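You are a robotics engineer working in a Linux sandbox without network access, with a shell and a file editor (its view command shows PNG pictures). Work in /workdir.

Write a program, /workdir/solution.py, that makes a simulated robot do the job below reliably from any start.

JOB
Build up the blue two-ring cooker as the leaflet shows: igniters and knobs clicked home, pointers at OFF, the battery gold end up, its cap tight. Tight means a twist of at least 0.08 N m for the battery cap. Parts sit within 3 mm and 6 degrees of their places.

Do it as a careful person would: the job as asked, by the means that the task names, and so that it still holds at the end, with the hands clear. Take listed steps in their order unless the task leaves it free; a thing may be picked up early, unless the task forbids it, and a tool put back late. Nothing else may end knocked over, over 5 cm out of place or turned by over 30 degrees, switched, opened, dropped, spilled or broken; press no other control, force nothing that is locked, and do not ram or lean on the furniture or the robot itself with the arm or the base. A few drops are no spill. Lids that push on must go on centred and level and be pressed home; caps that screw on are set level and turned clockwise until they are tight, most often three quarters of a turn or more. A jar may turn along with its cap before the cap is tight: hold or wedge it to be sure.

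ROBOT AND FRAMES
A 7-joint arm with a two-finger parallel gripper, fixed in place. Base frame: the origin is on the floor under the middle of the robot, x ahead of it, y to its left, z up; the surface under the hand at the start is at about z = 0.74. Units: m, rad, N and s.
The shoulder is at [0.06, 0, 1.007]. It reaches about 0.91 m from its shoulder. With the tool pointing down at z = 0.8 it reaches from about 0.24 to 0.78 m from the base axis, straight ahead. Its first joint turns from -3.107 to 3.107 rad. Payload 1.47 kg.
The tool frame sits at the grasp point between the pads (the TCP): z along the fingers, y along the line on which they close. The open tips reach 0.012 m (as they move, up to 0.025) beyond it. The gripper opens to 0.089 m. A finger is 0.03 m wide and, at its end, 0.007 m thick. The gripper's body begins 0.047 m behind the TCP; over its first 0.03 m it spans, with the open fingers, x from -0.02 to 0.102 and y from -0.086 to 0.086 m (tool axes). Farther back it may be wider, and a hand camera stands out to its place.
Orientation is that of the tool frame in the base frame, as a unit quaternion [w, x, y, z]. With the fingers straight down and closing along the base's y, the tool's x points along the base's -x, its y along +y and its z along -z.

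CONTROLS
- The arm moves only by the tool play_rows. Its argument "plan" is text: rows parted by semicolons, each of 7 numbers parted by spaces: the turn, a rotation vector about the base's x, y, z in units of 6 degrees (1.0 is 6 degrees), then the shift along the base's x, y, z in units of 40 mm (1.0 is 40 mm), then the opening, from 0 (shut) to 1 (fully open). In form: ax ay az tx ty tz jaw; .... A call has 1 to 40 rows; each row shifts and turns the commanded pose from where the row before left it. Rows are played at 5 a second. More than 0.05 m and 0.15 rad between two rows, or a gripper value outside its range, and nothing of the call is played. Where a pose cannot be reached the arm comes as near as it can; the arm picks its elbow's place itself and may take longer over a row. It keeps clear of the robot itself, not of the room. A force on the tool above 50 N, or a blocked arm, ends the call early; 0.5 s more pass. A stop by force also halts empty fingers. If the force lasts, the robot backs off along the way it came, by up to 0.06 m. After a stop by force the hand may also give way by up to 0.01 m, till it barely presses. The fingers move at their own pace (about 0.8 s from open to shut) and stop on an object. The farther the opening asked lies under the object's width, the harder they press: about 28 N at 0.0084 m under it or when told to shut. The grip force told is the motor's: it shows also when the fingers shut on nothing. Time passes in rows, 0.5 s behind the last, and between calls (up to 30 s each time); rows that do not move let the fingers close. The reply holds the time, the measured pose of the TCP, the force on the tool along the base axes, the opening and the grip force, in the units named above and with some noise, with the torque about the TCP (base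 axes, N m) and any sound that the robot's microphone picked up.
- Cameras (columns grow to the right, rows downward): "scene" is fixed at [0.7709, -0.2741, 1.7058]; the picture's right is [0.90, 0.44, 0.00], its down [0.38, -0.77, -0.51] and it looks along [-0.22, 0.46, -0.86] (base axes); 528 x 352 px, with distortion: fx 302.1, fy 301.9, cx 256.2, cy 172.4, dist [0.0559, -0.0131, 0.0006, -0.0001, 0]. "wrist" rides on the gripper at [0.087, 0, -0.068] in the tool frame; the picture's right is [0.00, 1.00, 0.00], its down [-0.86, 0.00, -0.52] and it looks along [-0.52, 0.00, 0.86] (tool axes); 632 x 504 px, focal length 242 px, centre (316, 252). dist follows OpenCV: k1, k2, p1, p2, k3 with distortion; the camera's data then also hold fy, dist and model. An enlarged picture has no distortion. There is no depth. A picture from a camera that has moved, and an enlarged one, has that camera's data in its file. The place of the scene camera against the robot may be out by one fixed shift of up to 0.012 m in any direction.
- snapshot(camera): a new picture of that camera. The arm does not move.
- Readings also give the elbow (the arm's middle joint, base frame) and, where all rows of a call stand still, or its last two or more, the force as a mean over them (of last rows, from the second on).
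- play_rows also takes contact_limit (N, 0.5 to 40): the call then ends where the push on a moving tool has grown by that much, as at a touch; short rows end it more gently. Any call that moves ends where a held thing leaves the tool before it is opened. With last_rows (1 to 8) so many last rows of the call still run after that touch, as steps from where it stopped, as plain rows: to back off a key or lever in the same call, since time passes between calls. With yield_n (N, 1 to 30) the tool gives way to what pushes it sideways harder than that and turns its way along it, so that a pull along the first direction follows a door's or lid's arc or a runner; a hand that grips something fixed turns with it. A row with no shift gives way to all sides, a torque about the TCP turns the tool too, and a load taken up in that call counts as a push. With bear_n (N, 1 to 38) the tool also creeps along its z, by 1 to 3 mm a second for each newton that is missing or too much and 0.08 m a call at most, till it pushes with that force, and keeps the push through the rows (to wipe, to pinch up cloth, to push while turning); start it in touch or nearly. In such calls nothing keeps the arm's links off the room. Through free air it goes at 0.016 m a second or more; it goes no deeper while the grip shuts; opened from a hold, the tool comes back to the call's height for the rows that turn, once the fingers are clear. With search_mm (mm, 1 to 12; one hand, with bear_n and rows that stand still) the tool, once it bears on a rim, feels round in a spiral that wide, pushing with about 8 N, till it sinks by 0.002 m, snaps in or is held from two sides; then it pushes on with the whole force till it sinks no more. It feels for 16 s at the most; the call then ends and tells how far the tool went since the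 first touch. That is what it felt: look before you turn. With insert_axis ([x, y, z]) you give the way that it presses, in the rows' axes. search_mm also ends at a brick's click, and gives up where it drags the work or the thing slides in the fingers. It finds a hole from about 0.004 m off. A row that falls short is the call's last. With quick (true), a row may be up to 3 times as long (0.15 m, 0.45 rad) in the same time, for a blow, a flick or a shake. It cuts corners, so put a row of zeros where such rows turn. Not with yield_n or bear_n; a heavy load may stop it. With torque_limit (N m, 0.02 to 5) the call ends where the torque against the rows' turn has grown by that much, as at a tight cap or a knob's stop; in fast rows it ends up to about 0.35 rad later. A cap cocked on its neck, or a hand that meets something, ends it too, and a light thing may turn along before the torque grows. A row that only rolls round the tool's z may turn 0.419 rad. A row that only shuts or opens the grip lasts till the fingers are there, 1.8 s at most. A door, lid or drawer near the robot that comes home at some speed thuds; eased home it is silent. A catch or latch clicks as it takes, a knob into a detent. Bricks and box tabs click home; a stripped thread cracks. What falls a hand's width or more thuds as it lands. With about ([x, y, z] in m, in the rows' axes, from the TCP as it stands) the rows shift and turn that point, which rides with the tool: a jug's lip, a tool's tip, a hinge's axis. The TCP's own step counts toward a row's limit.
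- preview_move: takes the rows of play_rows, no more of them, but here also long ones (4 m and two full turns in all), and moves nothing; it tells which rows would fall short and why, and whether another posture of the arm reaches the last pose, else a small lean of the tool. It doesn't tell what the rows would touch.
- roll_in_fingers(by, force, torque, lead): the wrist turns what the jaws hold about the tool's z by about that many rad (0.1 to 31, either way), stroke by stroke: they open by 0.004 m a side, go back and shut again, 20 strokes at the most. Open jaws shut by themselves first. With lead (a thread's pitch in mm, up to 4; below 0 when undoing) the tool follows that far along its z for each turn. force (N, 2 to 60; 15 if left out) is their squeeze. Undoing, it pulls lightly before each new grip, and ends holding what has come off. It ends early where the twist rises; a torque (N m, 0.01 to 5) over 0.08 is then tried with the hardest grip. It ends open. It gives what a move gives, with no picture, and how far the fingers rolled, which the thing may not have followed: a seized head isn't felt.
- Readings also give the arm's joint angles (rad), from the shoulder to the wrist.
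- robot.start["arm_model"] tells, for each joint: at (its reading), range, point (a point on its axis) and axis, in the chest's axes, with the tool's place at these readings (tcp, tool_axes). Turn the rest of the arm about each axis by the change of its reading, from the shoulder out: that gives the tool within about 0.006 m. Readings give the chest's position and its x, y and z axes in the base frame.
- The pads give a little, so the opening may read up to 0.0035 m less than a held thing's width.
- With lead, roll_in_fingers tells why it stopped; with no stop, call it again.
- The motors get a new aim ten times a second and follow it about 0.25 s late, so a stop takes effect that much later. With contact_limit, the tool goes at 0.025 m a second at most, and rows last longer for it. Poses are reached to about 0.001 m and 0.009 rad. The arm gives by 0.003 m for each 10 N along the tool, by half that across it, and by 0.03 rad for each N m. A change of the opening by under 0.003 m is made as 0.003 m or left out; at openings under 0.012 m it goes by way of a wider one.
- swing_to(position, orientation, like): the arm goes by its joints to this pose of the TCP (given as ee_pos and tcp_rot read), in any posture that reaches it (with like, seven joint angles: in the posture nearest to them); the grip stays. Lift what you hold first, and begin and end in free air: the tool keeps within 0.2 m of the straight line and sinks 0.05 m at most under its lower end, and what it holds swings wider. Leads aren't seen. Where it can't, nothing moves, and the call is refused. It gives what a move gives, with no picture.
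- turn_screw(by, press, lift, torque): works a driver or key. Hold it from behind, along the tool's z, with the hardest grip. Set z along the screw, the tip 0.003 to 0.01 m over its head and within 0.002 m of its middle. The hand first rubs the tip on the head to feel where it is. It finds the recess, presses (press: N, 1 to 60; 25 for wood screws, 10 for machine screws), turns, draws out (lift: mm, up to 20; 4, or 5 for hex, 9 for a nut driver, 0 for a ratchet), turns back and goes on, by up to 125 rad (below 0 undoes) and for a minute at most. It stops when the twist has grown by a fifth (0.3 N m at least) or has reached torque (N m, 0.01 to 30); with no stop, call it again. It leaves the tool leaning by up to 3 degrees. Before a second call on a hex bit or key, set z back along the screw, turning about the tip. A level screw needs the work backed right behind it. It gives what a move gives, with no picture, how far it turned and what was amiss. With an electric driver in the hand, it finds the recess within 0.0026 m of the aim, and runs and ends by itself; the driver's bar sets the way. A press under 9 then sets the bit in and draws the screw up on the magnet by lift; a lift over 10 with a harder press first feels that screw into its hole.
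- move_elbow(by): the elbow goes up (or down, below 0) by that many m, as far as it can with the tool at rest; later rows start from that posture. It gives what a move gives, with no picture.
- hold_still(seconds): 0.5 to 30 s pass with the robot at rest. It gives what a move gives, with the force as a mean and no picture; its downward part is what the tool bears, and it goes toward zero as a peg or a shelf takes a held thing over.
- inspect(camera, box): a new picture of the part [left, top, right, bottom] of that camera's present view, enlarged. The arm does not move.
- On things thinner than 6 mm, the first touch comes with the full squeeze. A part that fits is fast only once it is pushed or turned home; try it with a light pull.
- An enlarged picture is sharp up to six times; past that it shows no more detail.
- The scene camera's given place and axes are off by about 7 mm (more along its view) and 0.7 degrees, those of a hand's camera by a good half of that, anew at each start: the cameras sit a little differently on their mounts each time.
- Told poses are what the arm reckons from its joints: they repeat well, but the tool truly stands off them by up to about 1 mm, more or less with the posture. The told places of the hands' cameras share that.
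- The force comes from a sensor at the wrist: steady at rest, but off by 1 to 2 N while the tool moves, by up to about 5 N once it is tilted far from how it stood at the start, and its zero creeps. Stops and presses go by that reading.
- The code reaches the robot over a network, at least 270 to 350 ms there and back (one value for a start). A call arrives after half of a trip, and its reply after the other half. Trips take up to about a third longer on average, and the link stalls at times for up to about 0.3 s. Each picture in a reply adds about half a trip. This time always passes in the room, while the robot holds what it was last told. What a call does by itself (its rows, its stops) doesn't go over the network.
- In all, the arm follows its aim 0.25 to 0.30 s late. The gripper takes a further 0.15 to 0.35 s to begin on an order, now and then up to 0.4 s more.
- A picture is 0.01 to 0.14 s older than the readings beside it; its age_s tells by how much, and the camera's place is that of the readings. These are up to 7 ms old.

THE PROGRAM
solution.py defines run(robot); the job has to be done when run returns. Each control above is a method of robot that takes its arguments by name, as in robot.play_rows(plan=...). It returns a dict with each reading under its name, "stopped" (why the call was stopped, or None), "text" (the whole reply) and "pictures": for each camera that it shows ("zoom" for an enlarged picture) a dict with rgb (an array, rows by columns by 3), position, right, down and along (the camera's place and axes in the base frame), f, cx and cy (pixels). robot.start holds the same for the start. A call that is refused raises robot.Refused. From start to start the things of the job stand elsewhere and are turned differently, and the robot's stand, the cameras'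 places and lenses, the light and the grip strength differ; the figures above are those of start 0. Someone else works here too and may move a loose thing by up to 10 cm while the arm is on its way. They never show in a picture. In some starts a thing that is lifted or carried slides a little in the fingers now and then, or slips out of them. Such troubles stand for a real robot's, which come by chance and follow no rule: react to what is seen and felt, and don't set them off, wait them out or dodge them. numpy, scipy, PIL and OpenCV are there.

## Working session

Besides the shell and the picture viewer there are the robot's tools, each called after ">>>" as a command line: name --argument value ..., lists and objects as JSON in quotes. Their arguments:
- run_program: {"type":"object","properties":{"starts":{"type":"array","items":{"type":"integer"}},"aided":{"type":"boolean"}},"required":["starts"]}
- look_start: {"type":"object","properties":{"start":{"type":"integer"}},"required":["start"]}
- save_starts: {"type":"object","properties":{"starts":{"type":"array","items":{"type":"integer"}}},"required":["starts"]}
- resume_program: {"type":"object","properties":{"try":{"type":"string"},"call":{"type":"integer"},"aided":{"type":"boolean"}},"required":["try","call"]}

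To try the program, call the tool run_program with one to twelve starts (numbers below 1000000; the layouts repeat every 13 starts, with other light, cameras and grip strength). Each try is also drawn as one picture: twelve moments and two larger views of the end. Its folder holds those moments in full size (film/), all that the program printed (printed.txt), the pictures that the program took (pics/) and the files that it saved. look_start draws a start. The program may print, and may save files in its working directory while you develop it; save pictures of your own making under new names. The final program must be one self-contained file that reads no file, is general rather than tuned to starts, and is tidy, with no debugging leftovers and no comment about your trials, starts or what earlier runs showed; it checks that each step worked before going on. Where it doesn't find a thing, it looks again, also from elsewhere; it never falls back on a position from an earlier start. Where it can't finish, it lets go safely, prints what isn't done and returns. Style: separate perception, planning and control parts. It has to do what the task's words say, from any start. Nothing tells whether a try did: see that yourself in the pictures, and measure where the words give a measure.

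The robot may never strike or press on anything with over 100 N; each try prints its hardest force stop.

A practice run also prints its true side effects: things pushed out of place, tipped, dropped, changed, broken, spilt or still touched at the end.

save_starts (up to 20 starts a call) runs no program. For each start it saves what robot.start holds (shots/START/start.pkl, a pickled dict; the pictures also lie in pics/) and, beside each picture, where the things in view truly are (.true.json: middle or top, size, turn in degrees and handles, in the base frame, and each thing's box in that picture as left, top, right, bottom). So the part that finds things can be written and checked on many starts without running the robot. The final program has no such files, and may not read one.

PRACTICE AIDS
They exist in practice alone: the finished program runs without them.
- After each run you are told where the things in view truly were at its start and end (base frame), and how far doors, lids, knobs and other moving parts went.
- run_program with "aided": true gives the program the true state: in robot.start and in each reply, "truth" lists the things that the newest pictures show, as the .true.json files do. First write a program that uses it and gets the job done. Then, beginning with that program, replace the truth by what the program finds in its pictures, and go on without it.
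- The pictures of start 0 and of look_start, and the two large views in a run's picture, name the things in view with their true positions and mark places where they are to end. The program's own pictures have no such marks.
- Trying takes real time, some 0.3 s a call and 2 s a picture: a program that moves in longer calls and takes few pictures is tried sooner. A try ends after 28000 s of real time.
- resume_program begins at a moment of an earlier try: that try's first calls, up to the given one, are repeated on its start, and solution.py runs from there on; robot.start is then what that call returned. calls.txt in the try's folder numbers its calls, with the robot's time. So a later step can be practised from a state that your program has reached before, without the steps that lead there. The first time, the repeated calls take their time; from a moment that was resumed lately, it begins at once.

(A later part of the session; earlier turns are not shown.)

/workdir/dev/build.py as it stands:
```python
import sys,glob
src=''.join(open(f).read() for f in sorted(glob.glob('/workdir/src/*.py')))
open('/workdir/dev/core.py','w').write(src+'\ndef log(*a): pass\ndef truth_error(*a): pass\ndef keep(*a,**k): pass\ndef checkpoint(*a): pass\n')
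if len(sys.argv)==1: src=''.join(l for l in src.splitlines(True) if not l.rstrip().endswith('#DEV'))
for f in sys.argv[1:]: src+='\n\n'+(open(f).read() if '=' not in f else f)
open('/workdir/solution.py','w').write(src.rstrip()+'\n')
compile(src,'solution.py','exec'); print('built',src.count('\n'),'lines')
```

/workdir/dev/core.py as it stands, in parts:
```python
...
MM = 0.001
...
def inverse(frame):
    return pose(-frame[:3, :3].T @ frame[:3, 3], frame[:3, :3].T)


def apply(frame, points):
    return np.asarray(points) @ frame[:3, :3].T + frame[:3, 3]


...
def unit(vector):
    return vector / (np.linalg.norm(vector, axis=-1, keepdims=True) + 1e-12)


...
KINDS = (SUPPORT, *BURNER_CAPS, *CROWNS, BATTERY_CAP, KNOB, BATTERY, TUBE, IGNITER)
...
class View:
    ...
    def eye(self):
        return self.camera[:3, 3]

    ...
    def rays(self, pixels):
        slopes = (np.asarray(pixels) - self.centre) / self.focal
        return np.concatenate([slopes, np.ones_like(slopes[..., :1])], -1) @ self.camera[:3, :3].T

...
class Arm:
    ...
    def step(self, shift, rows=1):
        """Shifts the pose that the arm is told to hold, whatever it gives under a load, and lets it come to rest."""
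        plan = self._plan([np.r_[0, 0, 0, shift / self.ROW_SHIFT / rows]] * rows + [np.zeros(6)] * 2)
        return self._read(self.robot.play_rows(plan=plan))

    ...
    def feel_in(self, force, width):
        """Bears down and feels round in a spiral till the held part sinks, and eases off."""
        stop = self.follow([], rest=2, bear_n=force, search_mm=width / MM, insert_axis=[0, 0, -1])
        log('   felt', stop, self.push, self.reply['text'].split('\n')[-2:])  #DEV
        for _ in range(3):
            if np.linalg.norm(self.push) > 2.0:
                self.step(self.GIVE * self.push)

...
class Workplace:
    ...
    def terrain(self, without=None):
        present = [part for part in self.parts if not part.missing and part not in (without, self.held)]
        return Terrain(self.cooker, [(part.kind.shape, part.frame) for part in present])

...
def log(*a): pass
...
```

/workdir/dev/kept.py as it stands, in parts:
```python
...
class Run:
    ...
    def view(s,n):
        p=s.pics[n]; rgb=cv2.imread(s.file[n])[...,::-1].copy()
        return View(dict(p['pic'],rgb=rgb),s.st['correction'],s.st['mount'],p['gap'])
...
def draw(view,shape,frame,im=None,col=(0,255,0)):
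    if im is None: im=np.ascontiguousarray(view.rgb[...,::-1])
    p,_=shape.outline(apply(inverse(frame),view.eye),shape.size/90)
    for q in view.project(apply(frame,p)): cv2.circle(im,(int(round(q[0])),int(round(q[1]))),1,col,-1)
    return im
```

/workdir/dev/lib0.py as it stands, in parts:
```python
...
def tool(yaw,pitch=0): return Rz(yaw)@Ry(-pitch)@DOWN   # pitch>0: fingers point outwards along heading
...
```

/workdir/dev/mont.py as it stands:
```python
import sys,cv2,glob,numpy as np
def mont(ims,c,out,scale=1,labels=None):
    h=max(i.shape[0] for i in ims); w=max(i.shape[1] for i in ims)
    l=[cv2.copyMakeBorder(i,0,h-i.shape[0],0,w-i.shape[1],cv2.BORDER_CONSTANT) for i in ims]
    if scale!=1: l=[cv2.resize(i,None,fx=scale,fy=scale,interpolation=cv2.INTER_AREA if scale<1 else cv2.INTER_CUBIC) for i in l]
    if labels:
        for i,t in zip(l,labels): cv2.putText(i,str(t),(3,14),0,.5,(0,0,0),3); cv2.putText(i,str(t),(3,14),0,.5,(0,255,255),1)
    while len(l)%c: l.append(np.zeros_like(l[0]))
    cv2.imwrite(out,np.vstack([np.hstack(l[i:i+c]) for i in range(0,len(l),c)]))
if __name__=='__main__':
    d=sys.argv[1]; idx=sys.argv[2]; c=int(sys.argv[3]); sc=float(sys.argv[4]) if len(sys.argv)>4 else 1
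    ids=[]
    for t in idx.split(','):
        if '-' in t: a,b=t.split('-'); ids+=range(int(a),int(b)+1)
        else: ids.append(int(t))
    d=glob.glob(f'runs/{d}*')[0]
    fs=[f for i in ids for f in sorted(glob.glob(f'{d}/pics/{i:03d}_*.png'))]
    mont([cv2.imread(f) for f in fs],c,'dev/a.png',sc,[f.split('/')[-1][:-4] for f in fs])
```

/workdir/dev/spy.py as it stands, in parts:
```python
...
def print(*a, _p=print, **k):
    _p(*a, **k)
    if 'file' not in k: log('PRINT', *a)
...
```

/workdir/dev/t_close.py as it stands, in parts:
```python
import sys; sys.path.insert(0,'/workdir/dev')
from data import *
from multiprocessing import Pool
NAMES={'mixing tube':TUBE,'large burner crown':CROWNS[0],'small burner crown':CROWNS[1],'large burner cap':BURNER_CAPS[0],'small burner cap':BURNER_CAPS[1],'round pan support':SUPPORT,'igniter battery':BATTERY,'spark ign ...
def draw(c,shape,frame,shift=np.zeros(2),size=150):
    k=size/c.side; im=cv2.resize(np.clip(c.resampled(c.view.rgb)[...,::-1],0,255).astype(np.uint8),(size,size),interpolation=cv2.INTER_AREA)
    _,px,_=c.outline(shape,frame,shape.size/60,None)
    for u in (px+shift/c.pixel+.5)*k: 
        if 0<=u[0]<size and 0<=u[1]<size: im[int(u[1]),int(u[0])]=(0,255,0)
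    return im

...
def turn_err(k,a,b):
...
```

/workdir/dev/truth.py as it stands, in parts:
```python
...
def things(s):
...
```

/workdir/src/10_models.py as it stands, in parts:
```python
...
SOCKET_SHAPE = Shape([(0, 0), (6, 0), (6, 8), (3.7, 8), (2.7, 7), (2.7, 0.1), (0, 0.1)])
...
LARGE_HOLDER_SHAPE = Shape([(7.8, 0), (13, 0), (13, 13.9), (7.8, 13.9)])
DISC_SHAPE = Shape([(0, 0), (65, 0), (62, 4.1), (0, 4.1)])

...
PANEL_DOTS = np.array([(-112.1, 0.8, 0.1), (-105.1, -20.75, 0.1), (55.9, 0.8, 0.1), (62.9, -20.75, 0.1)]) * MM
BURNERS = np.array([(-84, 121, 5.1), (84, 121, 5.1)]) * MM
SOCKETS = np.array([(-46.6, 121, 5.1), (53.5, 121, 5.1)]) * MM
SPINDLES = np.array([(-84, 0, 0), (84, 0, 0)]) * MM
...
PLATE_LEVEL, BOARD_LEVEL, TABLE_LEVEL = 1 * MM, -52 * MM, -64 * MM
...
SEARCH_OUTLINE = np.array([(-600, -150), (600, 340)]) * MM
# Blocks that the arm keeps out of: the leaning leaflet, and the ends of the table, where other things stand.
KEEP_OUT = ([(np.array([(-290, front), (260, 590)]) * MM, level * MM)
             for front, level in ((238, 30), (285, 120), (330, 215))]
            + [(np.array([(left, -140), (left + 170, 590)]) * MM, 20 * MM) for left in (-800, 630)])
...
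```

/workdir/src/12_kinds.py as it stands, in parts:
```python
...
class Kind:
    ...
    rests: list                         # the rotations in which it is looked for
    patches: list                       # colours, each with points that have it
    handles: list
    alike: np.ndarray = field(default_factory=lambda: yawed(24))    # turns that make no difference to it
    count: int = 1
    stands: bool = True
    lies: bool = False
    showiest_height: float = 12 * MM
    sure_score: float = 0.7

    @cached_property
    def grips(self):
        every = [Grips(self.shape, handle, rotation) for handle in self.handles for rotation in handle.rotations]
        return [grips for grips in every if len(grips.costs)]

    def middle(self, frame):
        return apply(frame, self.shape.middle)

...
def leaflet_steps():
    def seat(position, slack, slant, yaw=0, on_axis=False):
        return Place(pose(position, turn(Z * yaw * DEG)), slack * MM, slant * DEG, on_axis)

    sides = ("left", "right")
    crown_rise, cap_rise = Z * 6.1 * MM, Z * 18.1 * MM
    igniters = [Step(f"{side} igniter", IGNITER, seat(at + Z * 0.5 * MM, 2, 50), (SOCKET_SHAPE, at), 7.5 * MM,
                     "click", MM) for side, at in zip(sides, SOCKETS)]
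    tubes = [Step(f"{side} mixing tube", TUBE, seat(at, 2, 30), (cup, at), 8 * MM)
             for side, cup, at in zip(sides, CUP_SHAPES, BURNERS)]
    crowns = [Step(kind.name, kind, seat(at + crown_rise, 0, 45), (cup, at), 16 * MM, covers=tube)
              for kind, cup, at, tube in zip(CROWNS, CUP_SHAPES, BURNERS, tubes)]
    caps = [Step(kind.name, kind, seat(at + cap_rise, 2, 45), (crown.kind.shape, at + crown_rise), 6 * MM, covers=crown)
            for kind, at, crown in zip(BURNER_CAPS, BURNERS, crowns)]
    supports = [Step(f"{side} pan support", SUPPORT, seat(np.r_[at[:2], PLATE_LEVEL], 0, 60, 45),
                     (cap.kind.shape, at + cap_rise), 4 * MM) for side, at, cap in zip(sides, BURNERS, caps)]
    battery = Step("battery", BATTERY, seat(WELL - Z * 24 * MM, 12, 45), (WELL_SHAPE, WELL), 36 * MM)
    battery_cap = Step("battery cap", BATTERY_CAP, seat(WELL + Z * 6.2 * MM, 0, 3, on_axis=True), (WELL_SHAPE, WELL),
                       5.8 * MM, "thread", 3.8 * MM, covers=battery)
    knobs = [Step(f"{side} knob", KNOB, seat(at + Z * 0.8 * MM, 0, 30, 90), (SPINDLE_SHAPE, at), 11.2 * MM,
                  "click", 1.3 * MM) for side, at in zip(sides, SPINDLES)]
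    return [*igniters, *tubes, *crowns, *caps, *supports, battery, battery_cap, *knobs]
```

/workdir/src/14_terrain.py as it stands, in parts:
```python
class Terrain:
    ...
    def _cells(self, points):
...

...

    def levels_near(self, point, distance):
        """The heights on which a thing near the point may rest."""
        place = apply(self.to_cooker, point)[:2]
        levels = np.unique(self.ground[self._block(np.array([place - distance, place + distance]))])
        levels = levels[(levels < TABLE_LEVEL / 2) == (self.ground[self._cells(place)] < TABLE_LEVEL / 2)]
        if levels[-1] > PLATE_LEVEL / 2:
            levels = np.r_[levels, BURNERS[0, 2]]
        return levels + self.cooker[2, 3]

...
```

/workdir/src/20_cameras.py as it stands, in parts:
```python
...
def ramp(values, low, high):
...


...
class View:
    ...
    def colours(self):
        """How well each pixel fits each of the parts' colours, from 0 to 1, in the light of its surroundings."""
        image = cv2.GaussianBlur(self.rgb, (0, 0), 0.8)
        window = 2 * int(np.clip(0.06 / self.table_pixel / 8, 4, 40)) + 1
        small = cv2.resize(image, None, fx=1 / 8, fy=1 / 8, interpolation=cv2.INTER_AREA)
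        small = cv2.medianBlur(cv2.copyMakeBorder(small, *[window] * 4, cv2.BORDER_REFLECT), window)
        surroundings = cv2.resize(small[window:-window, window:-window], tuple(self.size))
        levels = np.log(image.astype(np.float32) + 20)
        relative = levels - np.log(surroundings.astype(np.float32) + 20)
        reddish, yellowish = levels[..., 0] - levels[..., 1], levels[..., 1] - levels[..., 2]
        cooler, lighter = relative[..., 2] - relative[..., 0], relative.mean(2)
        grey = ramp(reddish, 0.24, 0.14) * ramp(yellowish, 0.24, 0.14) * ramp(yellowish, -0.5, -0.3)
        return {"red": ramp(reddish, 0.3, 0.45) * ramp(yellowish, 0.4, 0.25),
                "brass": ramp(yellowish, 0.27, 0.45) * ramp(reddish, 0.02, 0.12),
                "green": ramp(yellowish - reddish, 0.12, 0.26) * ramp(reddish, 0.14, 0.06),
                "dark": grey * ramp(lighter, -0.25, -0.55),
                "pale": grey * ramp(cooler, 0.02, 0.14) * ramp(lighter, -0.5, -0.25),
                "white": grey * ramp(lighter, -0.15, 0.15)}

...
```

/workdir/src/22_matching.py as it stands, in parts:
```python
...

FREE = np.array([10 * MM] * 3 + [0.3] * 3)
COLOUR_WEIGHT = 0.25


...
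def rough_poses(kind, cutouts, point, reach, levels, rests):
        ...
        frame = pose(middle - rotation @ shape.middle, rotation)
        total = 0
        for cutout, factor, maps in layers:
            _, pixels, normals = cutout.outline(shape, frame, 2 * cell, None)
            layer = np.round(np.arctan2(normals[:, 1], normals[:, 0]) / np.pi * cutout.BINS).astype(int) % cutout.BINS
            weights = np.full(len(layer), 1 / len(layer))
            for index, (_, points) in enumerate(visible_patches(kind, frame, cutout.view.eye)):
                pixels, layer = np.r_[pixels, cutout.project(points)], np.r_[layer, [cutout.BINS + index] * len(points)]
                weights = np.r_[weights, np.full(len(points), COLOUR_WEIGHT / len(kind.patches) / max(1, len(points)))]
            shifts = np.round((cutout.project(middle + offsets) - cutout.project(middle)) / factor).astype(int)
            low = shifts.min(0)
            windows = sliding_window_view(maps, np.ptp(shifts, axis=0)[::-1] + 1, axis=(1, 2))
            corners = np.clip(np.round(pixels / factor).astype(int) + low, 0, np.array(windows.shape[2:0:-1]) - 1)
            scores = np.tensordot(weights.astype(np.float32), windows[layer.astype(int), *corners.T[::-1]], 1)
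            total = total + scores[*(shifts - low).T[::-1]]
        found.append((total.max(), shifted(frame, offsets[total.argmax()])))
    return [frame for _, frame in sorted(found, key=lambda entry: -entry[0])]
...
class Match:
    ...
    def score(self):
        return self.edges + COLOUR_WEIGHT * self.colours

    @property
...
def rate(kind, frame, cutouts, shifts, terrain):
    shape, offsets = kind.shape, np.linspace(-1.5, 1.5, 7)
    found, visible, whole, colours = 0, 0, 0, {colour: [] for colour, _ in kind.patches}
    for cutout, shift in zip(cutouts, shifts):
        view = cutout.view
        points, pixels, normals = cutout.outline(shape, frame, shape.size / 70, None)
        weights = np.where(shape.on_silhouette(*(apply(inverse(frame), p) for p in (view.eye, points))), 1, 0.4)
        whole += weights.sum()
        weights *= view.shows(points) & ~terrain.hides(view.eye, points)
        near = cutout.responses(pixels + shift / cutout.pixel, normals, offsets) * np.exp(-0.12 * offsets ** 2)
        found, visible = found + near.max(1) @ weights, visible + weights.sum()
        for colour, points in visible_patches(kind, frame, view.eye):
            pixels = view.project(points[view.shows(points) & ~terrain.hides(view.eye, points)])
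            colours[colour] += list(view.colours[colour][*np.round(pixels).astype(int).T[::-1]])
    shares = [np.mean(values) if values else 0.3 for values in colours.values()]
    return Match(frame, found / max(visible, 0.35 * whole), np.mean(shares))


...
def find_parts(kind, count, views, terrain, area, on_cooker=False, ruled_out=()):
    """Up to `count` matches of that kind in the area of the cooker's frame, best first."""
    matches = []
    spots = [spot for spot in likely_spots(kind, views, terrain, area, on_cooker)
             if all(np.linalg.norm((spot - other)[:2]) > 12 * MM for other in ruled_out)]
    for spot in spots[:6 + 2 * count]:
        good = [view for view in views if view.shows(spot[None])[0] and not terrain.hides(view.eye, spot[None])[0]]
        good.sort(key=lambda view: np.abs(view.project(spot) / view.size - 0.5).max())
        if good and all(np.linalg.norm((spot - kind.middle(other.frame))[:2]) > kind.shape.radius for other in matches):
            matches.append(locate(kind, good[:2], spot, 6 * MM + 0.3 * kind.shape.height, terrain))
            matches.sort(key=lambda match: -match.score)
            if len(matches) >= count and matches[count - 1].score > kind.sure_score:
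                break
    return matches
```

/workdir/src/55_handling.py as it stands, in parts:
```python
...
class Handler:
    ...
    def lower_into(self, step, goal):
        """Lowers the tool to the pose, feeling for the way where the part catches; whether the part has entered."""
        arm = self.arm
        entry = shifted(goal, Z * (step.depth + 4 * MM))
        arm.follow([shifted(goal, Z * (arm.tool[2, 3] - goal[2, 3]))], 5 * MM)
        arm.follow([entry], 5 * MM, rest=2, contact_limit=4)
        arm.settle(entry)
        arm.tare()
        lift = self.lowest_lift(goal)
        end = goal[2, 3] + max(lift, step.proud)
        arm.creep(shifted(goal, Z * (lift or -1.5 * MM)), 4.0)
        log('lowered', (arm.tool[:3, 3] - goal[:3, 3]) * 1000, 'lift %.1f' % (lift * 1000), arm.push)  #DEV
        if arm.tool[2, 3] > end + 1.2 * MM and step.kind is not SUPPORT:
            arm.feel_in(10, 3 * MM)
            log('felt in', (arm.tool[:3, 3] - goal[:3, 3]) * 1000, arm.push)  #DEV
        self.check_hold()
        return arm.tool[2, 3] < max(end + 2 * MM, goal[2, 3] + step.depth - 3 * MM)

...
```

```bash
cd /workdir; cat > dev/h2.py <<'EOF'
from kept import *
ims=[];L=[]
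for d,ns in (('015_start7',(96,106,112)),('015_start2',(385,394,400))):
    R=Run('/workdir/runs/'+d)
    for n in ns:
        n=max(m for m in R.pics if m<=n); v=R.view(n); ims.append(np.ascontiguousarray(v.rgb[...,::-1])); L.append(n)
mont(ims,3,'/workdir/dev/a.png',.7,L)
EOF
cd dev; python3 h2.py; cd ..; for s in 0 2 8 10; do echo "--- $s"; grep -v "swing\|^  File\|^    [a-z~^]\|^Trace\|STOP\|  felt stop\|measure\|hover\|search\|PREVIEW" runs/015_start$s/log.txt | sed 's/<est-true//; s/  */ /g' | cut -c1-110 | tr '\n' ';' | sed 's/=====/\n=====/g' | sed 's/\[[0-9]*\] //g'; echo; done
```

```text
--- 0
calibrated 31 0.21 [-1.5 1.1 -8.3] [489.1 178.7 804.4];
===== 0 left igniter clock 136.5;move rest cost 5.2 w 9 tilt 0;at grasp [-0.3 0.9 -0.2] [ 0. -0.1 0.1];gripped gap 8.8 of 9.1 [ 0. -0.1 0.2];hold e 0.55 shift [-0.7 -0.3 0.6] turn [ 0. -0.2 0. ] [ 0.8 -0.1 -0.6] tilt 90/90>;set down [-0.4 0.9 -1. ] [-0.2 0.1 0.2];move seat cost 2.3 w 9 tilt 60;at grasp [-0.5 0.5 -0. ] [0.2 0.1 0. ];gripped gap 8.8 of 9.1 [0.2 0.1 0. ];hold e 0.55 shift [-0.7 -0.3 -0.2] turn [ 0.2 -0.6 -0.1] [-1.3 1.2 0.4] tilt 1/0>;fixture [ 0.5 -0.2 -0. ];lowered [0.4 0.4 4.4] lift 0.0 [-0.3 0. 0.1];felt None [2.6 1.8 7.5] ['chest position: [-0.0, -0.0, 1.0071]', 'chest axes: [[1.0, 0.0, 0.0001], [0.0,;felt in [ 1.7 1.3 -0.4] [1.9 1.4 1.7];misfit 0.6 0.8 0.4 [-0.1 -0.6 0.8];press touch True [-0. 0.2 -3.4] [0.3 0. 0.5];SOUND snap;pushed [-4.3 -1.6 13.7] 1.7;pressed [ 0.6 0.1 -4.9] [-1. 1.3 2.7] 1;misfit 0.2 -0.4 0.1 [-0.2 -0.1 -0.4];
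===== 1 right igniter clock 322.9;move rest cost 4.8 w 9 tilt 0;at grasp [ 0.3 -0.3 -0.1] [ 0. -0.2 0.4];gripped gap 8.8 of 9.1 [-0.1 -0.3 0.4];hold e 0.51 shift [-0.9 -0.3 0.6] turn [-0. -0.3 0. ] [ 0.1 0.5 -0.1] tilt 90/90>;set down [-0. 0.2 -0.9] [-0.1 -0.3 1.4];move seat cost 2.4 w 9 tilt 60;at grasp [-0.1 0.6 -0.9] [ 0.1 -0.1 -0.1];gripped gap 8.8 of 9.1 [-0.1 -0.1 0.1];hold e 0.53 shift [-0.7 -0.4 -0.5] turn [ 0.4 -0.5 -0.3] [ 0.9 -0.7 0. ] tilt 1/1>;fixture [-0.6 0. -0. ];lowered [ 0.6 -0.6 5.6] lift 0.0 [ 0. -0.3 0.6];felt in [ 0. -0.6 -0.4] [ 0.5 -0.4 1.7];misfit 0.0 0.9 1.3 [ 0.3 -0.1 0.9];press touch True [-0. 0.4 -3.7] [ 0. -0.1 0.3];SOUND snap;pushed [-3.9 -1.7 13.4] 1.6;pressed [-0.2 -0.1 -5.1] [1.2 0.7 2.6] 1;misfit 0.3 -0.8 0.1 [-0.3 -0. -0.8];
===== 2 left mixing tube clock 476.7;move rest cost 8.5 w 16 tilt 60;at grasp [-0.8 -0.3 -0.8] [0. 0.1 0.1];gripped gap 15.6 of 16.1 [-0.2 0.2 0. ];hold e 0.66 shift [-1. -0. -1.4] turn [0.1 0.5 0.2] [ 0. 0.1 -0.3] tilt 0/1>;set down [ 0.3 0.2 -1. ] [ 0.2 -0.2 0.8];move seat cost 0.9 w 16 tilt 22;at grasp [-0.2 0.5 -0.7] [-0.3 -0.1 0.2];gripped gap 15.6 of 16.1 [-0.2 0. 0.4];hold e 0.79 shift [-0.4 -0. 0.6] turn [ 0.2 -0.2 -0.1] [-0.3 -0.3 -0.3] tilt 1/1>;fixture [ 0. 0.2 -0. ];lowered [-0.1 -0.5 4.2] lift 0.0 [-0.2 -0.2 0. ];felt in [-0.1 -2.2 -1.4] [-0.3 0. 0.6];misfit 0.1 -0.5 0.1 [ 0.1 0. -0.5];
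===== 3 right mixing tube clock 749.9;move rest cost 9.0 w 16 tilt 22;at grasp [0. 0.2 0.5] [ 0. 0.2 -0.1];gripped gap 15.6 of 16.1 [0.2 0. 0.3];hold e 0.77 shift [-1.9 -0.2 1.4] turn [-0. -3.3 0. ] [ 0.1 1.1 -0.6] tilt 93/93>;set down [ 0.7 -0.3 -0.8] [-0.3 -0.2 0.5];move rest cost 6.2 w 16 tilt 52;at grasp [ 0.1 -0.2 -0.6] [-0.2 0.1 0.4];gripped gap 15.6 of 16.1 [-0.2 0. 0.4];hold e 0.80 shift [ 0.3 -0.1 0.7] turn [-0.5 -0.5 0.4] [ 0.4 -0.2 -0.1] tilt 180/179>;set down [-0.3 0.1 -0.6] [0. 0. 0.6];move seat cost 1.2 w 16 tilt 0;at grasp [-0.4 0.5 -0.1] [-0.1 0. 0.2];gripped gap 16.0 of 16.1 [-0.2 0.1 0.3];hold e 0.66 shift [ 0.2 -0.3 0.7] turn [ 0.9 0.1 -0. ] [-0.4 0.5 -0.1] tilt 1/179>;fixture [-0.1 -0. -0. ];lowered [ 0.2 -0.2 -1. ] lift 0.0 [-0.2 -0.4 1.1];misfit 0.5 -0.4 0.1 [-0.4 0.2 -0.4];
===== 4 large crown clock 931.4;move seat cost 0.2 w 58 tilt 0;at grasp [-0.7 0.4 0.1] [ 0.1 0. -0.1];gripped gap 56.8 of 58.0 [ 0.1 0.1 -0.1];hold e 0.57 shift [-0.4 -0.2 2.5] turn [-0.2 -0.5 -0. ] [-0.4 -0. 0.4] tilt 1/1>;fixture [ 0.1 -0.2 -0. ];lowered [ 0.2 -0.1 -0.6] lift 0.0 [-0.2 -0.9 1.8];Traceback (most recent call last):;<run_path>.Stuck: the large crown was not found;;PRINT ^^^^^;<run_path>.Stuck: the large crown was not found;;cpu 150.78;
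--- 2
calibrated 29 0.14 [ 0.4 -1.8 5.5] [489.7 249.7 804.6];
===== 0 left igniter clock 116.4;move rest cost 8.4 w 5 tilt 0;at grasp [0.1 0.1 0. ] [-0.2 0.2 -0.1];gripped gap 4.8 of 5.0 [-0.3 0.1 -0.1];hold e 0.35 shift [ 0.5 -0.2 0.3] turn [-0. 0.1 -0. ] [-0.6 0.6 0.1] tilt 90/90>;set down [ 0.3 0.6 -0.7] [ 0. -0.5 -0.3];move seat cost 2.2 w 9 tilt 60;at grasp [-0.3 -0.4 0.7] [0. 0.2 0.1];gripped gap 8.8 of 9.1 [-0.1 0.1 0. ];hold e 0.52 shift [-0.8 -0.4 0.6] turn [-0.1 -0.2 0.1] [-0.3 0.8 -0.1] tilt 0/0>;fixture [ 0.4 -0.3 -0. ];lowered [-0.1 0. 4.9] lift 0.0 [-0.3 -0.2 -0.2];felt None [ 0.9 -2.5 8.8] ['chest position: [-0.0002, -0.0001, 1.007]', 'chest axes: [[1.0, 0.0, 0.0001];felt in [-0.4 0. -0.8] [2.5 0.3 1.6];misfit 0.2 0.8 0.4 [-0.3 -0.2 0.8];press touch True [ 0.2 -0.2 -3.6] [-0.3 0.1 0.2];SOUND snap;pushed [-0.6 -0.5 2.8] 1.2;pressed [ 0.1 -0.1 -4.8] [0.1 0.1 0.5] 1;misfit 0.2 -0.5 0.1 [ 0. -0.2 -0.5];
===== 1 right igniter clock 302.4;move rest cost 8.8 w 5 tilt 8;at grasp [-0.4 -0. 0. ] [-0.1 0.2 0. ];gripped gap 5.2 of 5.0 [-0.5 0.1 0. ];hold e 0.37 shift [ 0.3 -0.2 0.2] turn [-0. 0.5 0.3] [-0.5 0.8 0.5] tilt 90/90>;set down [-0. 0.1 -0.8] [-0.3 0.1 0.8];move seat cost 2.3 w 9 tilt 60;at grasp [-0.5 0.3 -0.6] [-0.1 0. 0.1];gripped gap 8.8 of 9.1 [0. 0. 0.1];hold e 0.51 shift [-1. -0.2 -0.1] turn [ 0. -0.6 -0. ] [0.6 0.5 0.2] tilt 1/1>;fixture [-0.4 -0.1 0. ];lowered [ 0.2 -0.2 5.6] lift 0.0 [-0.3 -0.8 0. ];felt in [ 0.3 -0.5 -0.1] [ 0.1 -0.8 1.1];misfit 0.3 0.8 1.7 [ 0.7 -0.2 0.8];press touch True [ 0.1 -0.3 -3.6] [-0.2 -0.3 0.7];SOUND snap;pushed [-4.5 -2.5 15.3] 1.4;pressed [-0.1 0. -4.7] [ 0.3 -0.1 0.4] 1;misfit 0.2 -0.5 0.2 [ 0.1 -0.2 -0.5];
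===== 2 left mixing tube clock 563.6;move seat cost 0.9 w 16 tilt 15;at grasp [ 0.9 0. -0.1] [0.1 0. 0.2];gripped gap 16.0 of 16.1 [0.2 0.5 0.2];hold e 0.82 shift [-0.2 -0.2 0.4] turn [-0.2 0.4 0.1] [-0.3 0.3 -0.3] tilt 0/1>;fixture [ 0.1 0.2 -0. ];lowered [-0.3 -0.1 -0.7] lift 0.0 [-1. -0.5 1.1];misfit 0.6 -0.4 0.1 [ 0.2 0.6 -0.4];
===== 3 right mixing tube clock 621.8;move seat cost 1.2 w 16 tilt 0;at grasp [0.1 0.1 0.3] [ 0.1 -0.3 0.6];gripped gap 16.0 of 16.1 [ 0.4 -0.5 0.5];hold e 0.69 shift [ 0.7 -0.2 -0. ] turn [-0. -0.1 0. ] [0.5 0.9 0. ] tilt 0/0>;fixture [ 0.2 -0.1 -0. ];lowered [0.6 0. 5. ] lift 0.0 [-0.5 -0.3 0.2];felt in [-0.3 0. -1.3] [-0.1 -0.5 0.9];misfit 0.2 -0.5 0.1 [-0.2 0.1 -0.5];
===== 4 large crown clock 688.4;move seat cost 0.3 w 58 tilt 24;at grasp [-0.2 -0.1 -0.5] [0.2 0.4 0.5];gripped gap 57.5 of 58.0 [ 0. -0.4 0.4];hold e 0.56 shift [-0.1 -0.2 0.5] turn [ 0.1 -0.2 -0. ] [-0.2 0.4 0.7] tilt 0/0>;fixture [-0. 0.1 -0. ];lowered [-0.2 0.1 3.4] lift 0.0 [ 0. -0.5 0.8];felt in [-1.1 -1.7 -0.9] [0.6 0.5 1.8];Traceback (most recent call last):;<run_path>.Stuck: the large crown was not found;;PRINT ^^^^^;<run_path>.Stuck: the large crown was not found;;cpu 120.78;
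--- 8
calibrated 30 0.14 [3.8 0.1 0.8] [418.8 177.2 804.8];
===== 0 left igniter clock 116.7;move rest cost 6.2 w 9 tilt 0;at grasp [ 0.2 0.1 -0.3] [0. 0.1 0. ];gripped gap 8.7 of 9.1 [ 0. -0.1 0. ];hold e 0.45 shift [-0. -0. 0.2] turn [0. 0.2 0.1] [-0.4 -1.6 0.2] tilt 90/90>;set down [ 0.8 0.1 -1. ] [0. 0. 0.3];move seat cost 2.5 w 9 tilt 52;at grasp [ 0.1 -0. -0.1] [-0.1 0.4 0. ];gripped gap 8.7 of 9.1 [ 0. 0.4 -0.1];hold e 0.45 shift [-0.4 0.1 1.2] turn [-0.2 -0.6 0.2] [0.1 0.4 0.3] tilt 1/1>;fixture [ 0.2 -0.8 -0. ];lowered [ 0.1 -0.5 6.9] lift 0.0 [ 0. -0.2 0.3];felt in [ 5.7 -7. -2.9] [ 0. 0. -0.2];misfit 10.6 -1.0 0.2 [10. -3.9 -1. ];move seat cost 0.3 w 9 tilt 0;at grasp [ 0.4 -0.2 0.6] [-0.3 0.1 0.3];gripped gap 8.7 of 9.1 [-0.3 0.1 0.2];hold e 0.48 shift [-0.9 0.2 1.3] turn [ 0.1 0.5 -0. ] [-0.5 -0.5 0. ] tilt 1/1>;fixture [ 0.2 -0.2 0. ];lowered [-0.1 0.8 5.2] lift 0.0 [-0.7 0.1 0.8];SOUND snap;felt in [-0.5 0.3 -1.4] [0.6 0.5 0.6];misfit 0.2 -0.4 0.1 [ 0.2 -0.2 -0.4];
===== 1 right igniter clock 325.1;move rest cost 5.0 w 9 tilt 0;at grasp [-0.6 -0.7 0.3] [-0.2 -0.3 0.1];gripped gap 8.7 of 9.1 [ 0.1 -0.5 0.3];hold e 0.49 shift [-0.7 0.2 0.7] turn [ 0. -0.2 0. ] [-0.8 -0.1 0.1] tilt 90/90>;set down [ 0.7 -0.1 -0.6] [-0.3 0.4 0.6];Traceback (most recent call last):;<run_path>.Stuck: the igniter was not found;;PRINT ^^^^^^^^^;<run_path>.Stuck: the igniter was not found;;cpu 86.87;
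--- 10
calibrated 32 0.25 [-1. -0. 2.4] [ 371.6 -170.2 804.2];
===== 0 left igniter clock 134.5;move rest cost 6.5 w 9 tilt 8;at grasp [ 0.4 0.4 -0.6] [0.1 0.2 0.2];gripped gap 8.8 of 9.1 [0. 0.1 0.2];hold e 0.50 shift [-0.8 0.3 -0.7] turn [-0. -0.4 -0. ] [ 0.5 -1. -0.6] tilt 91/90>;set down [ 0.9 0.9 -0.8] [0. 0. 0.3];move seat cost 2.5 w 9 tilt 52;at grasp [ 0.4 0.2 -0.4] [0.1 0.4 0.1];gripped gap 8.8 of 9.1 [ 0.3 0.4 -0.3];hold e 0.50 shift [-0.1 0.1 -0.5] turn [ 0.5 -0.5 -0.3] [ 0. 0.3 -0.1] tilt 1/1>;fixture [ 0.5 -0.7 -0. ];lowered [1.7 0.8 5.3] lift 0.0 [1.2 1.8 1. ];felt in [ 2.5 2. -0.6] [-0.5 -0.6 -0.1];misfit 0.4 1.0 0.4 [0.2 0.4 1. ];press touch True [ 0.4 -0.1 -3.6] [0. 0. 0.2];SOUND snap;pushed [-4.1 1.2 15.6] 1.4;pressed [ 0.7 -0.1 -4.8] [ 0. -0.2 0.2] 1;misfit 0.2 -0.6 0.1 [ 0.1 0.2 -0.6];
===== 1 right igniter clock 334.8;move rest cost 4.7 w 9 tilt 0;at grasp [ 0.3 0.4 -0.3] [-0.4 -0.1 0.3];gripped gap 8.8 of 9.1 [-0.4 -0.2 0.3];hold e 0.51 shift [-0.3 0.2 -0.3] turn [0. 0. 0.1] [ 0.2 -0.9 -0. ] tilt 90/90>;set down [-0.5 -0.3 -0.5] [0.1 0.2 0.6];Traceback (most recent call last):;<run_path>.Stuck: the igniter was not found;;PRINT ^^^^^^^^^;<run_path>.Stuck: the igniter was not found;;cpu 87.27;
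```

View /workdir/dev/a.png

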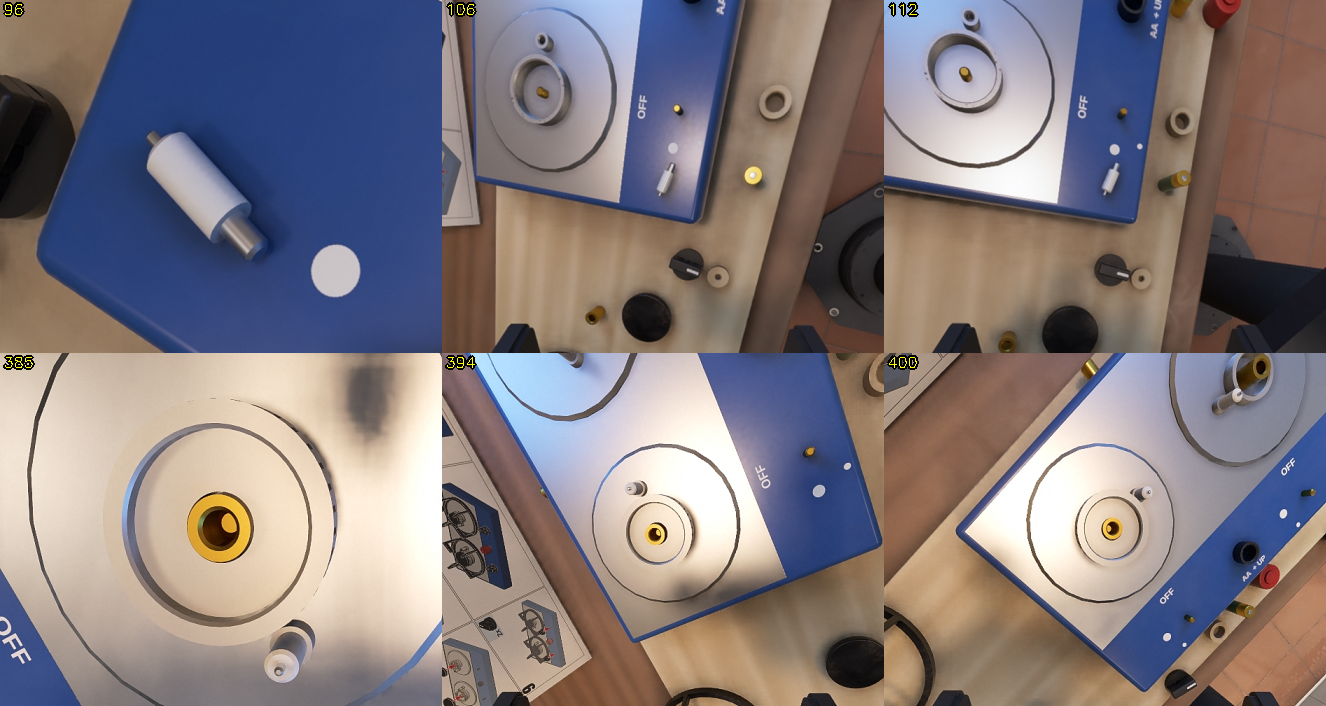

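```bash
cd /workdir; cat > dev/ms.py <<'EOF'
import re,sys,glob,collections,numpy as np
T=collections.defaultdict(list);F=collections.defaultdict(list)
for f in sum((glob.glob(f'/workdir/runs/{p}*/log.txt') for p in sys.argv[1:]),[]):
    L=open(f).read().split('\n')
    for i,l in enumerate(L):
        m=re.match(r'\[(\d+)\] measure (.*) e (\S+) c (\S+) moved.*?(?:est-true \[(.*?)\].*)?$',l)
        if not m: continue
        ok=m[5] and np.linalg.norm(np.array(m[5].split(),float))<4
        seat='misfit' in L[i+1]
        (T if ok else F)[m[2]+(' @seat' if seat else '')].append((float(m[3]),float(m[4]),f.split('/')[-2][-7:]+':'+m[1]))
for k,v in sorted(T.items()):
    e=sorted(x[0] for x in v); c=sorted(x[1] for x in v); print(f'{k:24s} n={len(v):3d} edges {e[:3]} med {np.median(e):.2f}  colours {c[:3]}')
for k,v in F.items(): print('FALSE',k,sorted(v)[::-1][:4])
EOF
python3 dev/ms.py 015
```

```text
battery                  n=  4 edges [0.59, 0.67, 0.76] med 0.72  colours [0.67, 0.78, 0.8]
battery cap              n=  5 edges [0.68, 0.69, 0.69] med 0.69  colours [0.77, 0.79, 0.83]
igniter                  n= 22 edges [0.51, 0.53, 0.53] med 0.56  colours [0.0, 0.0, 0.0]
igniter @seat            n= 12 edges [0.58, 0.62, 0.62] med 0.66  colours [0.37, 0.37, 0.37]
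knob                     n= 10 edges [0.55, 0.58, 0.61] med 0.62  colours [0.85, 0.9, 0.98]
large burner cap         n=  5 edges [0.73, 0.75, 0.76] med 0.76  colours [0.81, 0.89, 0.93]
large crown              n=  9 edges [0.58, 0.61, 0.62] med 0.68  colours [0.01, 0.01, 0.01]
mixing tube              n= 13 edges [0.74, 0.75, 0.75] med 0.77  colours [0.61, 0.63, 0.66]
mixing tube @seat        n=  4 edges [0.77, 0.78, 0.79] med 0.79  colours [0.64, 0.67, 0.68]
pan support              n= 10 edges [0.62, 0.65, 0.66] med 0.67  colours [0.81, 0.82, 0.88]
small burner cap         n=  5 edges [0.73, 0.75, 0.75] med 0.75  colours [0.86, 0.87, 0.92]
small crown              n=  5 edges [0.66, 0.7, 0.7] med 0.70  colours [0.49, 0.56, 0.67]
FALSE mixing tube [(0.59, 0.14, '_start0:299'), (0.18, 0.0, '_start0:239'), (0.13, 0.0, '_start0:247')]
FALSE large crown [(0.2, 0.36, '_start0:627'), (0.2, 0.29, '_start2:526'), (0.15, 0.24, '_start0:497'), (0.08, 0.33, '_start0:666')]
FALSE battery [(0.13, 0.0, '_start0:588')]
FALSE igniter [(0.3, 0.0, 'start10:360'), (0.28, 0.16, '_start8:367'), (0.28, 0.0, 'start10:356'), (0.25, 0.0, 'start10:406')]
```

```bash
cd /workdir; grep -B3 -A6 "^\[299\]" runs/015_start0/log.txt | cut -c1-160; cat > dev/show.py <<'EOF'
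"""show.py run n [n...]: pictures at or before these calls, with the found outline where one was kept."""
from kept import *
R=Run('/workdir/runs/'+sys.argv[1]); ims=[];L=[]
for n in map(int,sys.argv[2:]):
    m=max(m for m in R.pics if m<=n); v=R.view(m); im=np.ascontiguousarray(v.rgb[...,::-1])
    ks=[k for k in R.kept if 'found' in k and (k['n']==m or (k['tag']=='measure' and k['n']==min([x for x in R.pics if x>m] or [0])))]
    if ks: draw(v,KINDS[ks[0]['kind']].shape,ks[0]['found'],im)
    ims.append(im); L.append(m)
mont(ims,min(3,len(ims)),'/workdir/dev/a.png',.62,L)
EOF
cd dev; python3 show.py 015_start0 296 299 239
```

```text
[256] search mixing tube ['0.53/0.00', '0.29/0.04', '0.25/0.00', '0.24/0.00', '0.23/0.00'] <est-true [-448.   426.2   69.4] tilt 85/90>
[289] search mixing tube ['0.56/0.00', '0.52/0.16', '0.33/0.77', '0.47/0.00', '0.35/0.29'] <est-true [-697.2  801.7    2.5] tilt 113/90>
[296] swing
[299] measure mixing tube e 0.59 c 0.14 moved [  1.8  -5.3 -16. ] <est-true [-194.9  432.7   17.1] tilt 87/90>
[305] measure mixing tube e 0.77 c 0.61 moved [-0.1 -0.1 -0.4] <est-true [ 0.1  0.3 -0.3] tilt 0/0>
[305] move rest cost 8.5 w 16 tilt 60
[309] hover e 0.74 shift [-0.5  0.1 -0.1] <est-true [-0.5  0.3 -0.4] tilt 0/0>
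[312] at grasp [-0.8 -0.3 -0.8] [0.  0.1 0.1]
[313] gripped gap 15.6 of 16.1 [-0.2  0.2  0. ]
[319] hold e 0.66 shift [-1.  -0.  -1.4] turn [0.1 0.5 0.2] <est-true [ 0.   0.1 -0.3] tilt 0/1>
```

View /workdir/dev/a.png

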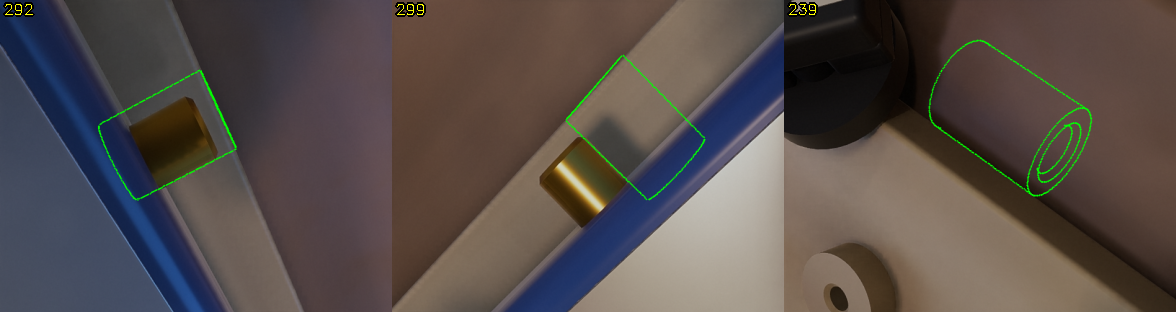

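```bash
cd /workdir/dev; cat t4.py | head -40; python3 - <<'EOF'
from kept import *
R=Run('/workdir/runs/015_start0'); C=inverse(R.st['cooker'])
A=[];b=[]
for n,px in ((292,(203/.62,127/.62)),(299,((561-392)/.62,159/.62))):
    v=R.view(n); d=unit(v.rays(np.array(px))); P=np.eye(3)-np.outer(d,d); A.append(P); b.append(P@v.eye)
print(apply(C,np.linalg.lstsq(np.vstack(A),np.concatenate(b),rcond=None)[0])*1000)
EOF
```

```text
from t_close import *
AREA=np.array([(-.6,-.15),(.6,.34)])
def one(s):
    D=data(s); V=views(D,"survey"); G=gt(s); [setattr(k,"sure_score",.7) for k in KINDS]; things=[(Shape([(0,0),(1,0),(1,1)],[[(-172,-31,0),(172,205,1)]]),D['cooker'])][:0]; out=[]; t0=time.time()
    for k in KINDS:
        T=Terrain(D['cooker'],things); M=find_parts(k,k.count,V,T,AREA)
        for r,m in enumerate(M):
            c=[(np.linalg.norm(k.middle(g)-k.middle(m.frame))*1000,turn_err(k,g,m.frame)) for kk,g,_ in G if kk is k]; d,a=min(c) if c else (-1,0)
            out.append(dict(s=s,k=k.name,r=r,take=r<k.count,m=m,d=d,a=a,pos=apply(inverse(D['cooker']),k.middle(m.frame))*1000))
        things+=[(k.shape,m.frame) for m in M[:k.count]]
    print(s,round(time.time()-t0),end='; ',flush=True)
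    return out
if __name__=='__main__':
    R=sum(Pool(2).map(one,range(13),1),[]); pickle.dump(R,open('t4.pkl','wb')); print()
    for n in dict.fromkeys(x['k'] for x in R):
        r=[x for x in R if x['k']==n]; ok=[x for x in r if x['d']<5 and (x['take'] or x['d']>=0)]; no=[x for x in r if not (x['d']<5 and (x['take'] or x['d']>=0))]
        print(f"{n:18s} ok {len(ok)} score {np.percentile([x['m'].score for x in ok],[0,10,50])} edge {np.percentile([x['m'].edges for x in ok],[0,50])} col {np.percentile([x['m'].colours for x in ok],[0,50])} d {np.percentile([x['d'] for x in ok],[50,100])} | false {len(no)} {np.sort([x['m'].score for x in no])[-3:]}")
    for x in R:
        if x['take'] and (x['d']>5 or x['a']>15): print(x['s'],x['k'],x['r'],'score %.2f e %.2f c %.2f d %.1f a %.0f'%(x['m'].score,x['m'].edges,x['m'].colours,x['d'],x['a']),x['pos'].round())
[  0.1 217.6 -23.9]
```

```bash
cd /workdir; python3 - <<'EOF'
def sub(f, a, b):
    s=open(f).read(); assert s.count(a)==1, (f,a); open(f,'w').write(s.replace(a,b))
f='src/10_models.py'
sub(f,'[(-84, 121, 5.1), (84, 121, 5.1)]','[(-84, 121, 4.7), (84, 121, 4.7)]')
sub(f,'[(-46.6, 121, 5.1), (53.5, 121, 5.1)]','[(-46.6, 121, 4.7), (53.5, 121, 4.7)]')
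sub(f,'(62, 4.1), (0, 4.1)','(62, 3.7), (0, 3.7)')
sub(f,'''# Blocks that the arm keeps out of: the leaning leaflet, and the ends of the table, where other things stand.
KEEP_OUT = ([(np.array([(-290, front), (260, 590)]) * MM, level * MM)
             for front, level in ((238, 30), (285, 120), (330, 215))]''','''# Blocks that the arm keeps out of: the gas inlet, the leaning leaflet, and the ends of the table with their things.
KEEP_OUT = ([(np.array([(-25, 205), (25, 240)]) * MM, 0)]
            + [(np.array([(-290, front), (260, 590)]) * MM, level * MM)
               for front, level in ((238, 30), (285, 120), (330, 215))]''')
f='src/12_kinds.py'
sub(f,'''seat(at + Z * 0.5 * MM, 2, 50), (SOCKET_SHAPE, at), 7.5 * MM,
                     "click", MM)''','''seat(at + Z * 0.4 * MM, 2, 50), (SOCKET_SHAPE, at), 7.6 * MM,
                     "click", 1.4 * MM)''')
sub(f,'''    sure_score: float = 0.7
''','')
f='src/14_terrain.py'
sub(f,'''    def levels_near(self''','''    def is_over_cooker(self, point):
        return self.ground[self._cells(apply(self.to_cooker, point))] > BOARD_LEVEL / 2

    def levels_near(self''')
sub(f,'''        levels = levels[(levels < TABLE_LEVEL / 2) == (self.ground[self._cells(place)] < TABLE_LEVEL / 2)]''','''        levels = levels[(levels > BOARD_LEVEL / 2) == self.is_over_cooker(point)]''')
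f='src/20_cameras.py'
sub(f,'''"pale": grey * ramp(cooler, 0.02, 0.14) * ramp(lighter, -0.5, -0.25),''','''"pale": grey * np.maximum(ramp(cooler, 0.02, 0.14) * ramp(lighter, -0.5, -0.25), ramp(lighter, 0.4, 0.7)),''')
f='src/22_matching.py'
sub(f,'''        return self.edges + COLOUR_WEIGHT * self.colours
''','''        return self.edges * (0.5 + min(self.colours, 0.6))
''')
sub(f,'''    shares = [np.mean(values) if values else 0.3 for values in colours.values()]
''','''    if "pale" in colours and terrain.is_over_cooker(kind.middle(frame)):
        colours["pale"] = []  # the steel top is just as pale
    shares = [np.mean(values) if values else 0.4 for values in colours.values()]
''')
sub(f,"matches[count - 1].score > kind.sure_score","matches[count - 1].score > 0.6")
sub(f,'''FREE = np.array([10 * MM] * 3 + [0.3] * 3)
COLOUR_WEIGHT = 0.25
''','''FREE = np.array([10 * MM] * 3 + [0.3] * 3)
''')
sub(f,"np.full(len(points), COLOUR_WEIGHT / len(kind.patches) / max(1, len(points)))","np.full(len(points), 0.25 / len(kind.patches) / max(1, len(points)))")
f='src/55_handling.py'
sub(f,'''            arm.feel_in(10, 3 * MM)''','''            arm.feel_in(10, 2 * MM)''')
sub(f,'''        return arm.tool[2, 3] < max(end + 2 * MM, goal[2, 3] + step.depth - 3 * MM)''','''        deep_enough = arm.tool[2, 3] < max(end + 2 * MM, goal[2, 3] + step.depth - 3 * MM)
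        return deep_enough and np.linalg.norm((arm.tool - goal)[:2, 3]) < 4.5 * MM''')
sub('dev/t4.py','[setattr(k,"sure_score",.7) for k in KINDS]; ','')
EOF
python3 dev/build.py dev/spy.py; export OMP_NUM_THREADS=1 OPENBLAS_NUM_THREADS=1; cd dev; timeout 570 python3 t4.py
```

```text
built 2140 lines
0 25; 1 42; 3 30; 2 47; 4 27; 5 44; 6 25; 7 41; 8 40; 9 29; 10 44; 11 27; 12 47; 
pan support        ok 26 score [0.66 0.68 0.74] edge [0.6  0.67] col [0.69 0.86] d [1.31 1.89] | false 0 []
large burner cap   ok 13 score [0.77 0.79 0.81] edge [0.7  0.74] col [0.78 0.83] d [1.05 2.04] | false 1 [0.38]
small burner cap   ok 13 score [0.79 0.8  0.84] edge [0.72 0.76] col [0.64 0.9 ] d [0.95 1.76] | false 5 [0.29 0.29 0.35]
large crown        ok 13 score [0.62 0.66 0.71] edge [0.56 0.64] col [0.68 0.89] d [0.87 4.97] | false 2 [0.17 0.23]
small crown        ok 13 score [0.58 0.6  0.67] edge [0.53 0.62] col [0.52 0.72] d [0.87 1.4 ] | false 14 [0.13 0.13 0.19]
battery cap        ok 12 score [0.62 0.63 0.72] edge [0.56 0.65] col [0.75 0.88] d [0.8  1.53] | false 8 [0.15 0.18 0.53]
knob               ok 25 score [0.53 0.57 0.65] edge [0.48 0.59] col [0.77 0.95] d [0.87 1.72] | false 56 [0.39 0.44 0.64]
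battery            ok 13 score [0.51 0.55 0.67] edge [0.46 0.65] col [0.33 0.74] d [0.76 3.04] | false 43 [0.3  0.33 0.42]
mixing tube        ok 25 score [0.37 0.53 0.68] edge [0.48 0.63] col [0.21 0.73] d [0.83 2.17] | false 32 [0.29 0.32 0.51]
igniter            ok 26 score [0.31 0.34 0.44] edge [0.28 0.4 ] col [0.62 0.84] d [1.37 3.21] | false 98 [0.35 0.46 0.48]
0 knob 1 score 0.64 e 0.58 c 1.00 d 345.5 a 124 [ 143. -105.  -44.]
2 large crown 0 score 0.66 e 0.60 c 0.86 d 5.0 a 18 [-443.  -37.  -52.]
2 igniter 1 score 0.44 e 0.40 c 0.94 d 3.2 a 177 [-203. -105.  -59.]
4 igniter 0 score 0.46 e 0.42 c 0.91 d 272.6 a 70 [308. 219. -55.]
5 battery cap 0 score 0.53 e 0.48 c 1.00 d 7.1 a 1 [  14. -131.  -43.]
9 mixing tube 1 score 0.51 e 0.47 c 0.85 d 5.1 a 1 [ 291. -116.  -61.]
10 igniter 1 score 0.48 e 0.53 c 0.40 d 353.4 a 172 [420. 205. -59.]
```

```bash
cd /workdir; python3 - <<'EOF'
def sub(f, a, b):
    s=open(f).read(); assert s.count(a)==1, (f,a); open(f,'w').write(s.replace(a,b))
f='src/22_matching.py'
sub(f,'''        whole += weights.sum()
''','''        bearings = (normals @ [1, 1j]) ** 2
        weights *= 1 - 1.3 * np.real(bearings * np.conj(np.average(bearings, weights=weights)))  # long sides count less
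        whole += weights.sum()
''')
EOF
python3 dev/build.py dev/spy.py; export OMP_NUM_THREADS=1 OPENBLAS_NUM_THREADS=1; cd dev; timeout 570 python3 t4.py | tail -14
```

```text
built 2142 lines
large crown        ok 13 score [0.62 0.65 0.71] edge [0.56 0.64] col [0.68 0.89] d [0.87 4.97] | false 2 [0.16 0.23]
small crown        ok 13 score [0.57 0.6  0.67] edge [0.52 0.62] col [0.52 0.72] d [0.87 1.4 ] | false 14 [0.13 0.14 0.2 ]
battery cap        ok 12 score [0.64 0.64 0.72] edge [0.58 0.65] col [0.75 0.88] d [0.8  1.53] | false 8 [0.13 0.14 0.53]
knob               ok 25 score [0.54 0.56 0.65] edge [0.49 0.59] col [0.77 0.95] d [0.85 1.72] | false 55 [0.28 0.46 0.63]
battery            ok 14 score [0.53 0.57 0.67] edge [0.49 0.62] col [0.33 0.76] d [0.78 3.04] | false 37 [0.3  0.4  0.42]
mixing tube        ok 25 score [0.39 0.58 0.7 ] edge [0.55 0.64] col [0.21 0.73] d [0.83 2.17] | false 32 [0.25 0.28 0.56]
igniter            ok 26 score [0.27 0.32 0.42] edge [0.25 0.38] col [0.62 0.84] d [1.37 3.21] | false 98 [0.35 0.39 0.45]
0 knob 1 score 0.63 e 0.57 c 1.00 d 345.5 a 124 [ 143. -105.  -44.]
2 large crown 0 score 0.66 e 0.60 c 0.86 d 5.0 a 18 [-443.  -37.  -52.]
2 igniter 1 score 0.40 e 0.36 c 0.94 d 3.2 a 177 [-203. -105.  -59.]
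4 igniter 1 score 0.39 e 0.36 c 0.91 d 272.6 a 70 [308. 219. -55.]
5 battery cap 0 score 0.53 e 0.48 c 1.00 d 7.1 a 1 [  14. -131.  -43.]
9 mixing tube 1 score 0.56 e 0.51 c 0.85 d 5.1 a 1 [ 291. -116.  -61.]
10 igniter 1 score 0.45 e 0.50 c 0.40 d 353.4 a 172 [420. 205. -59.]
```

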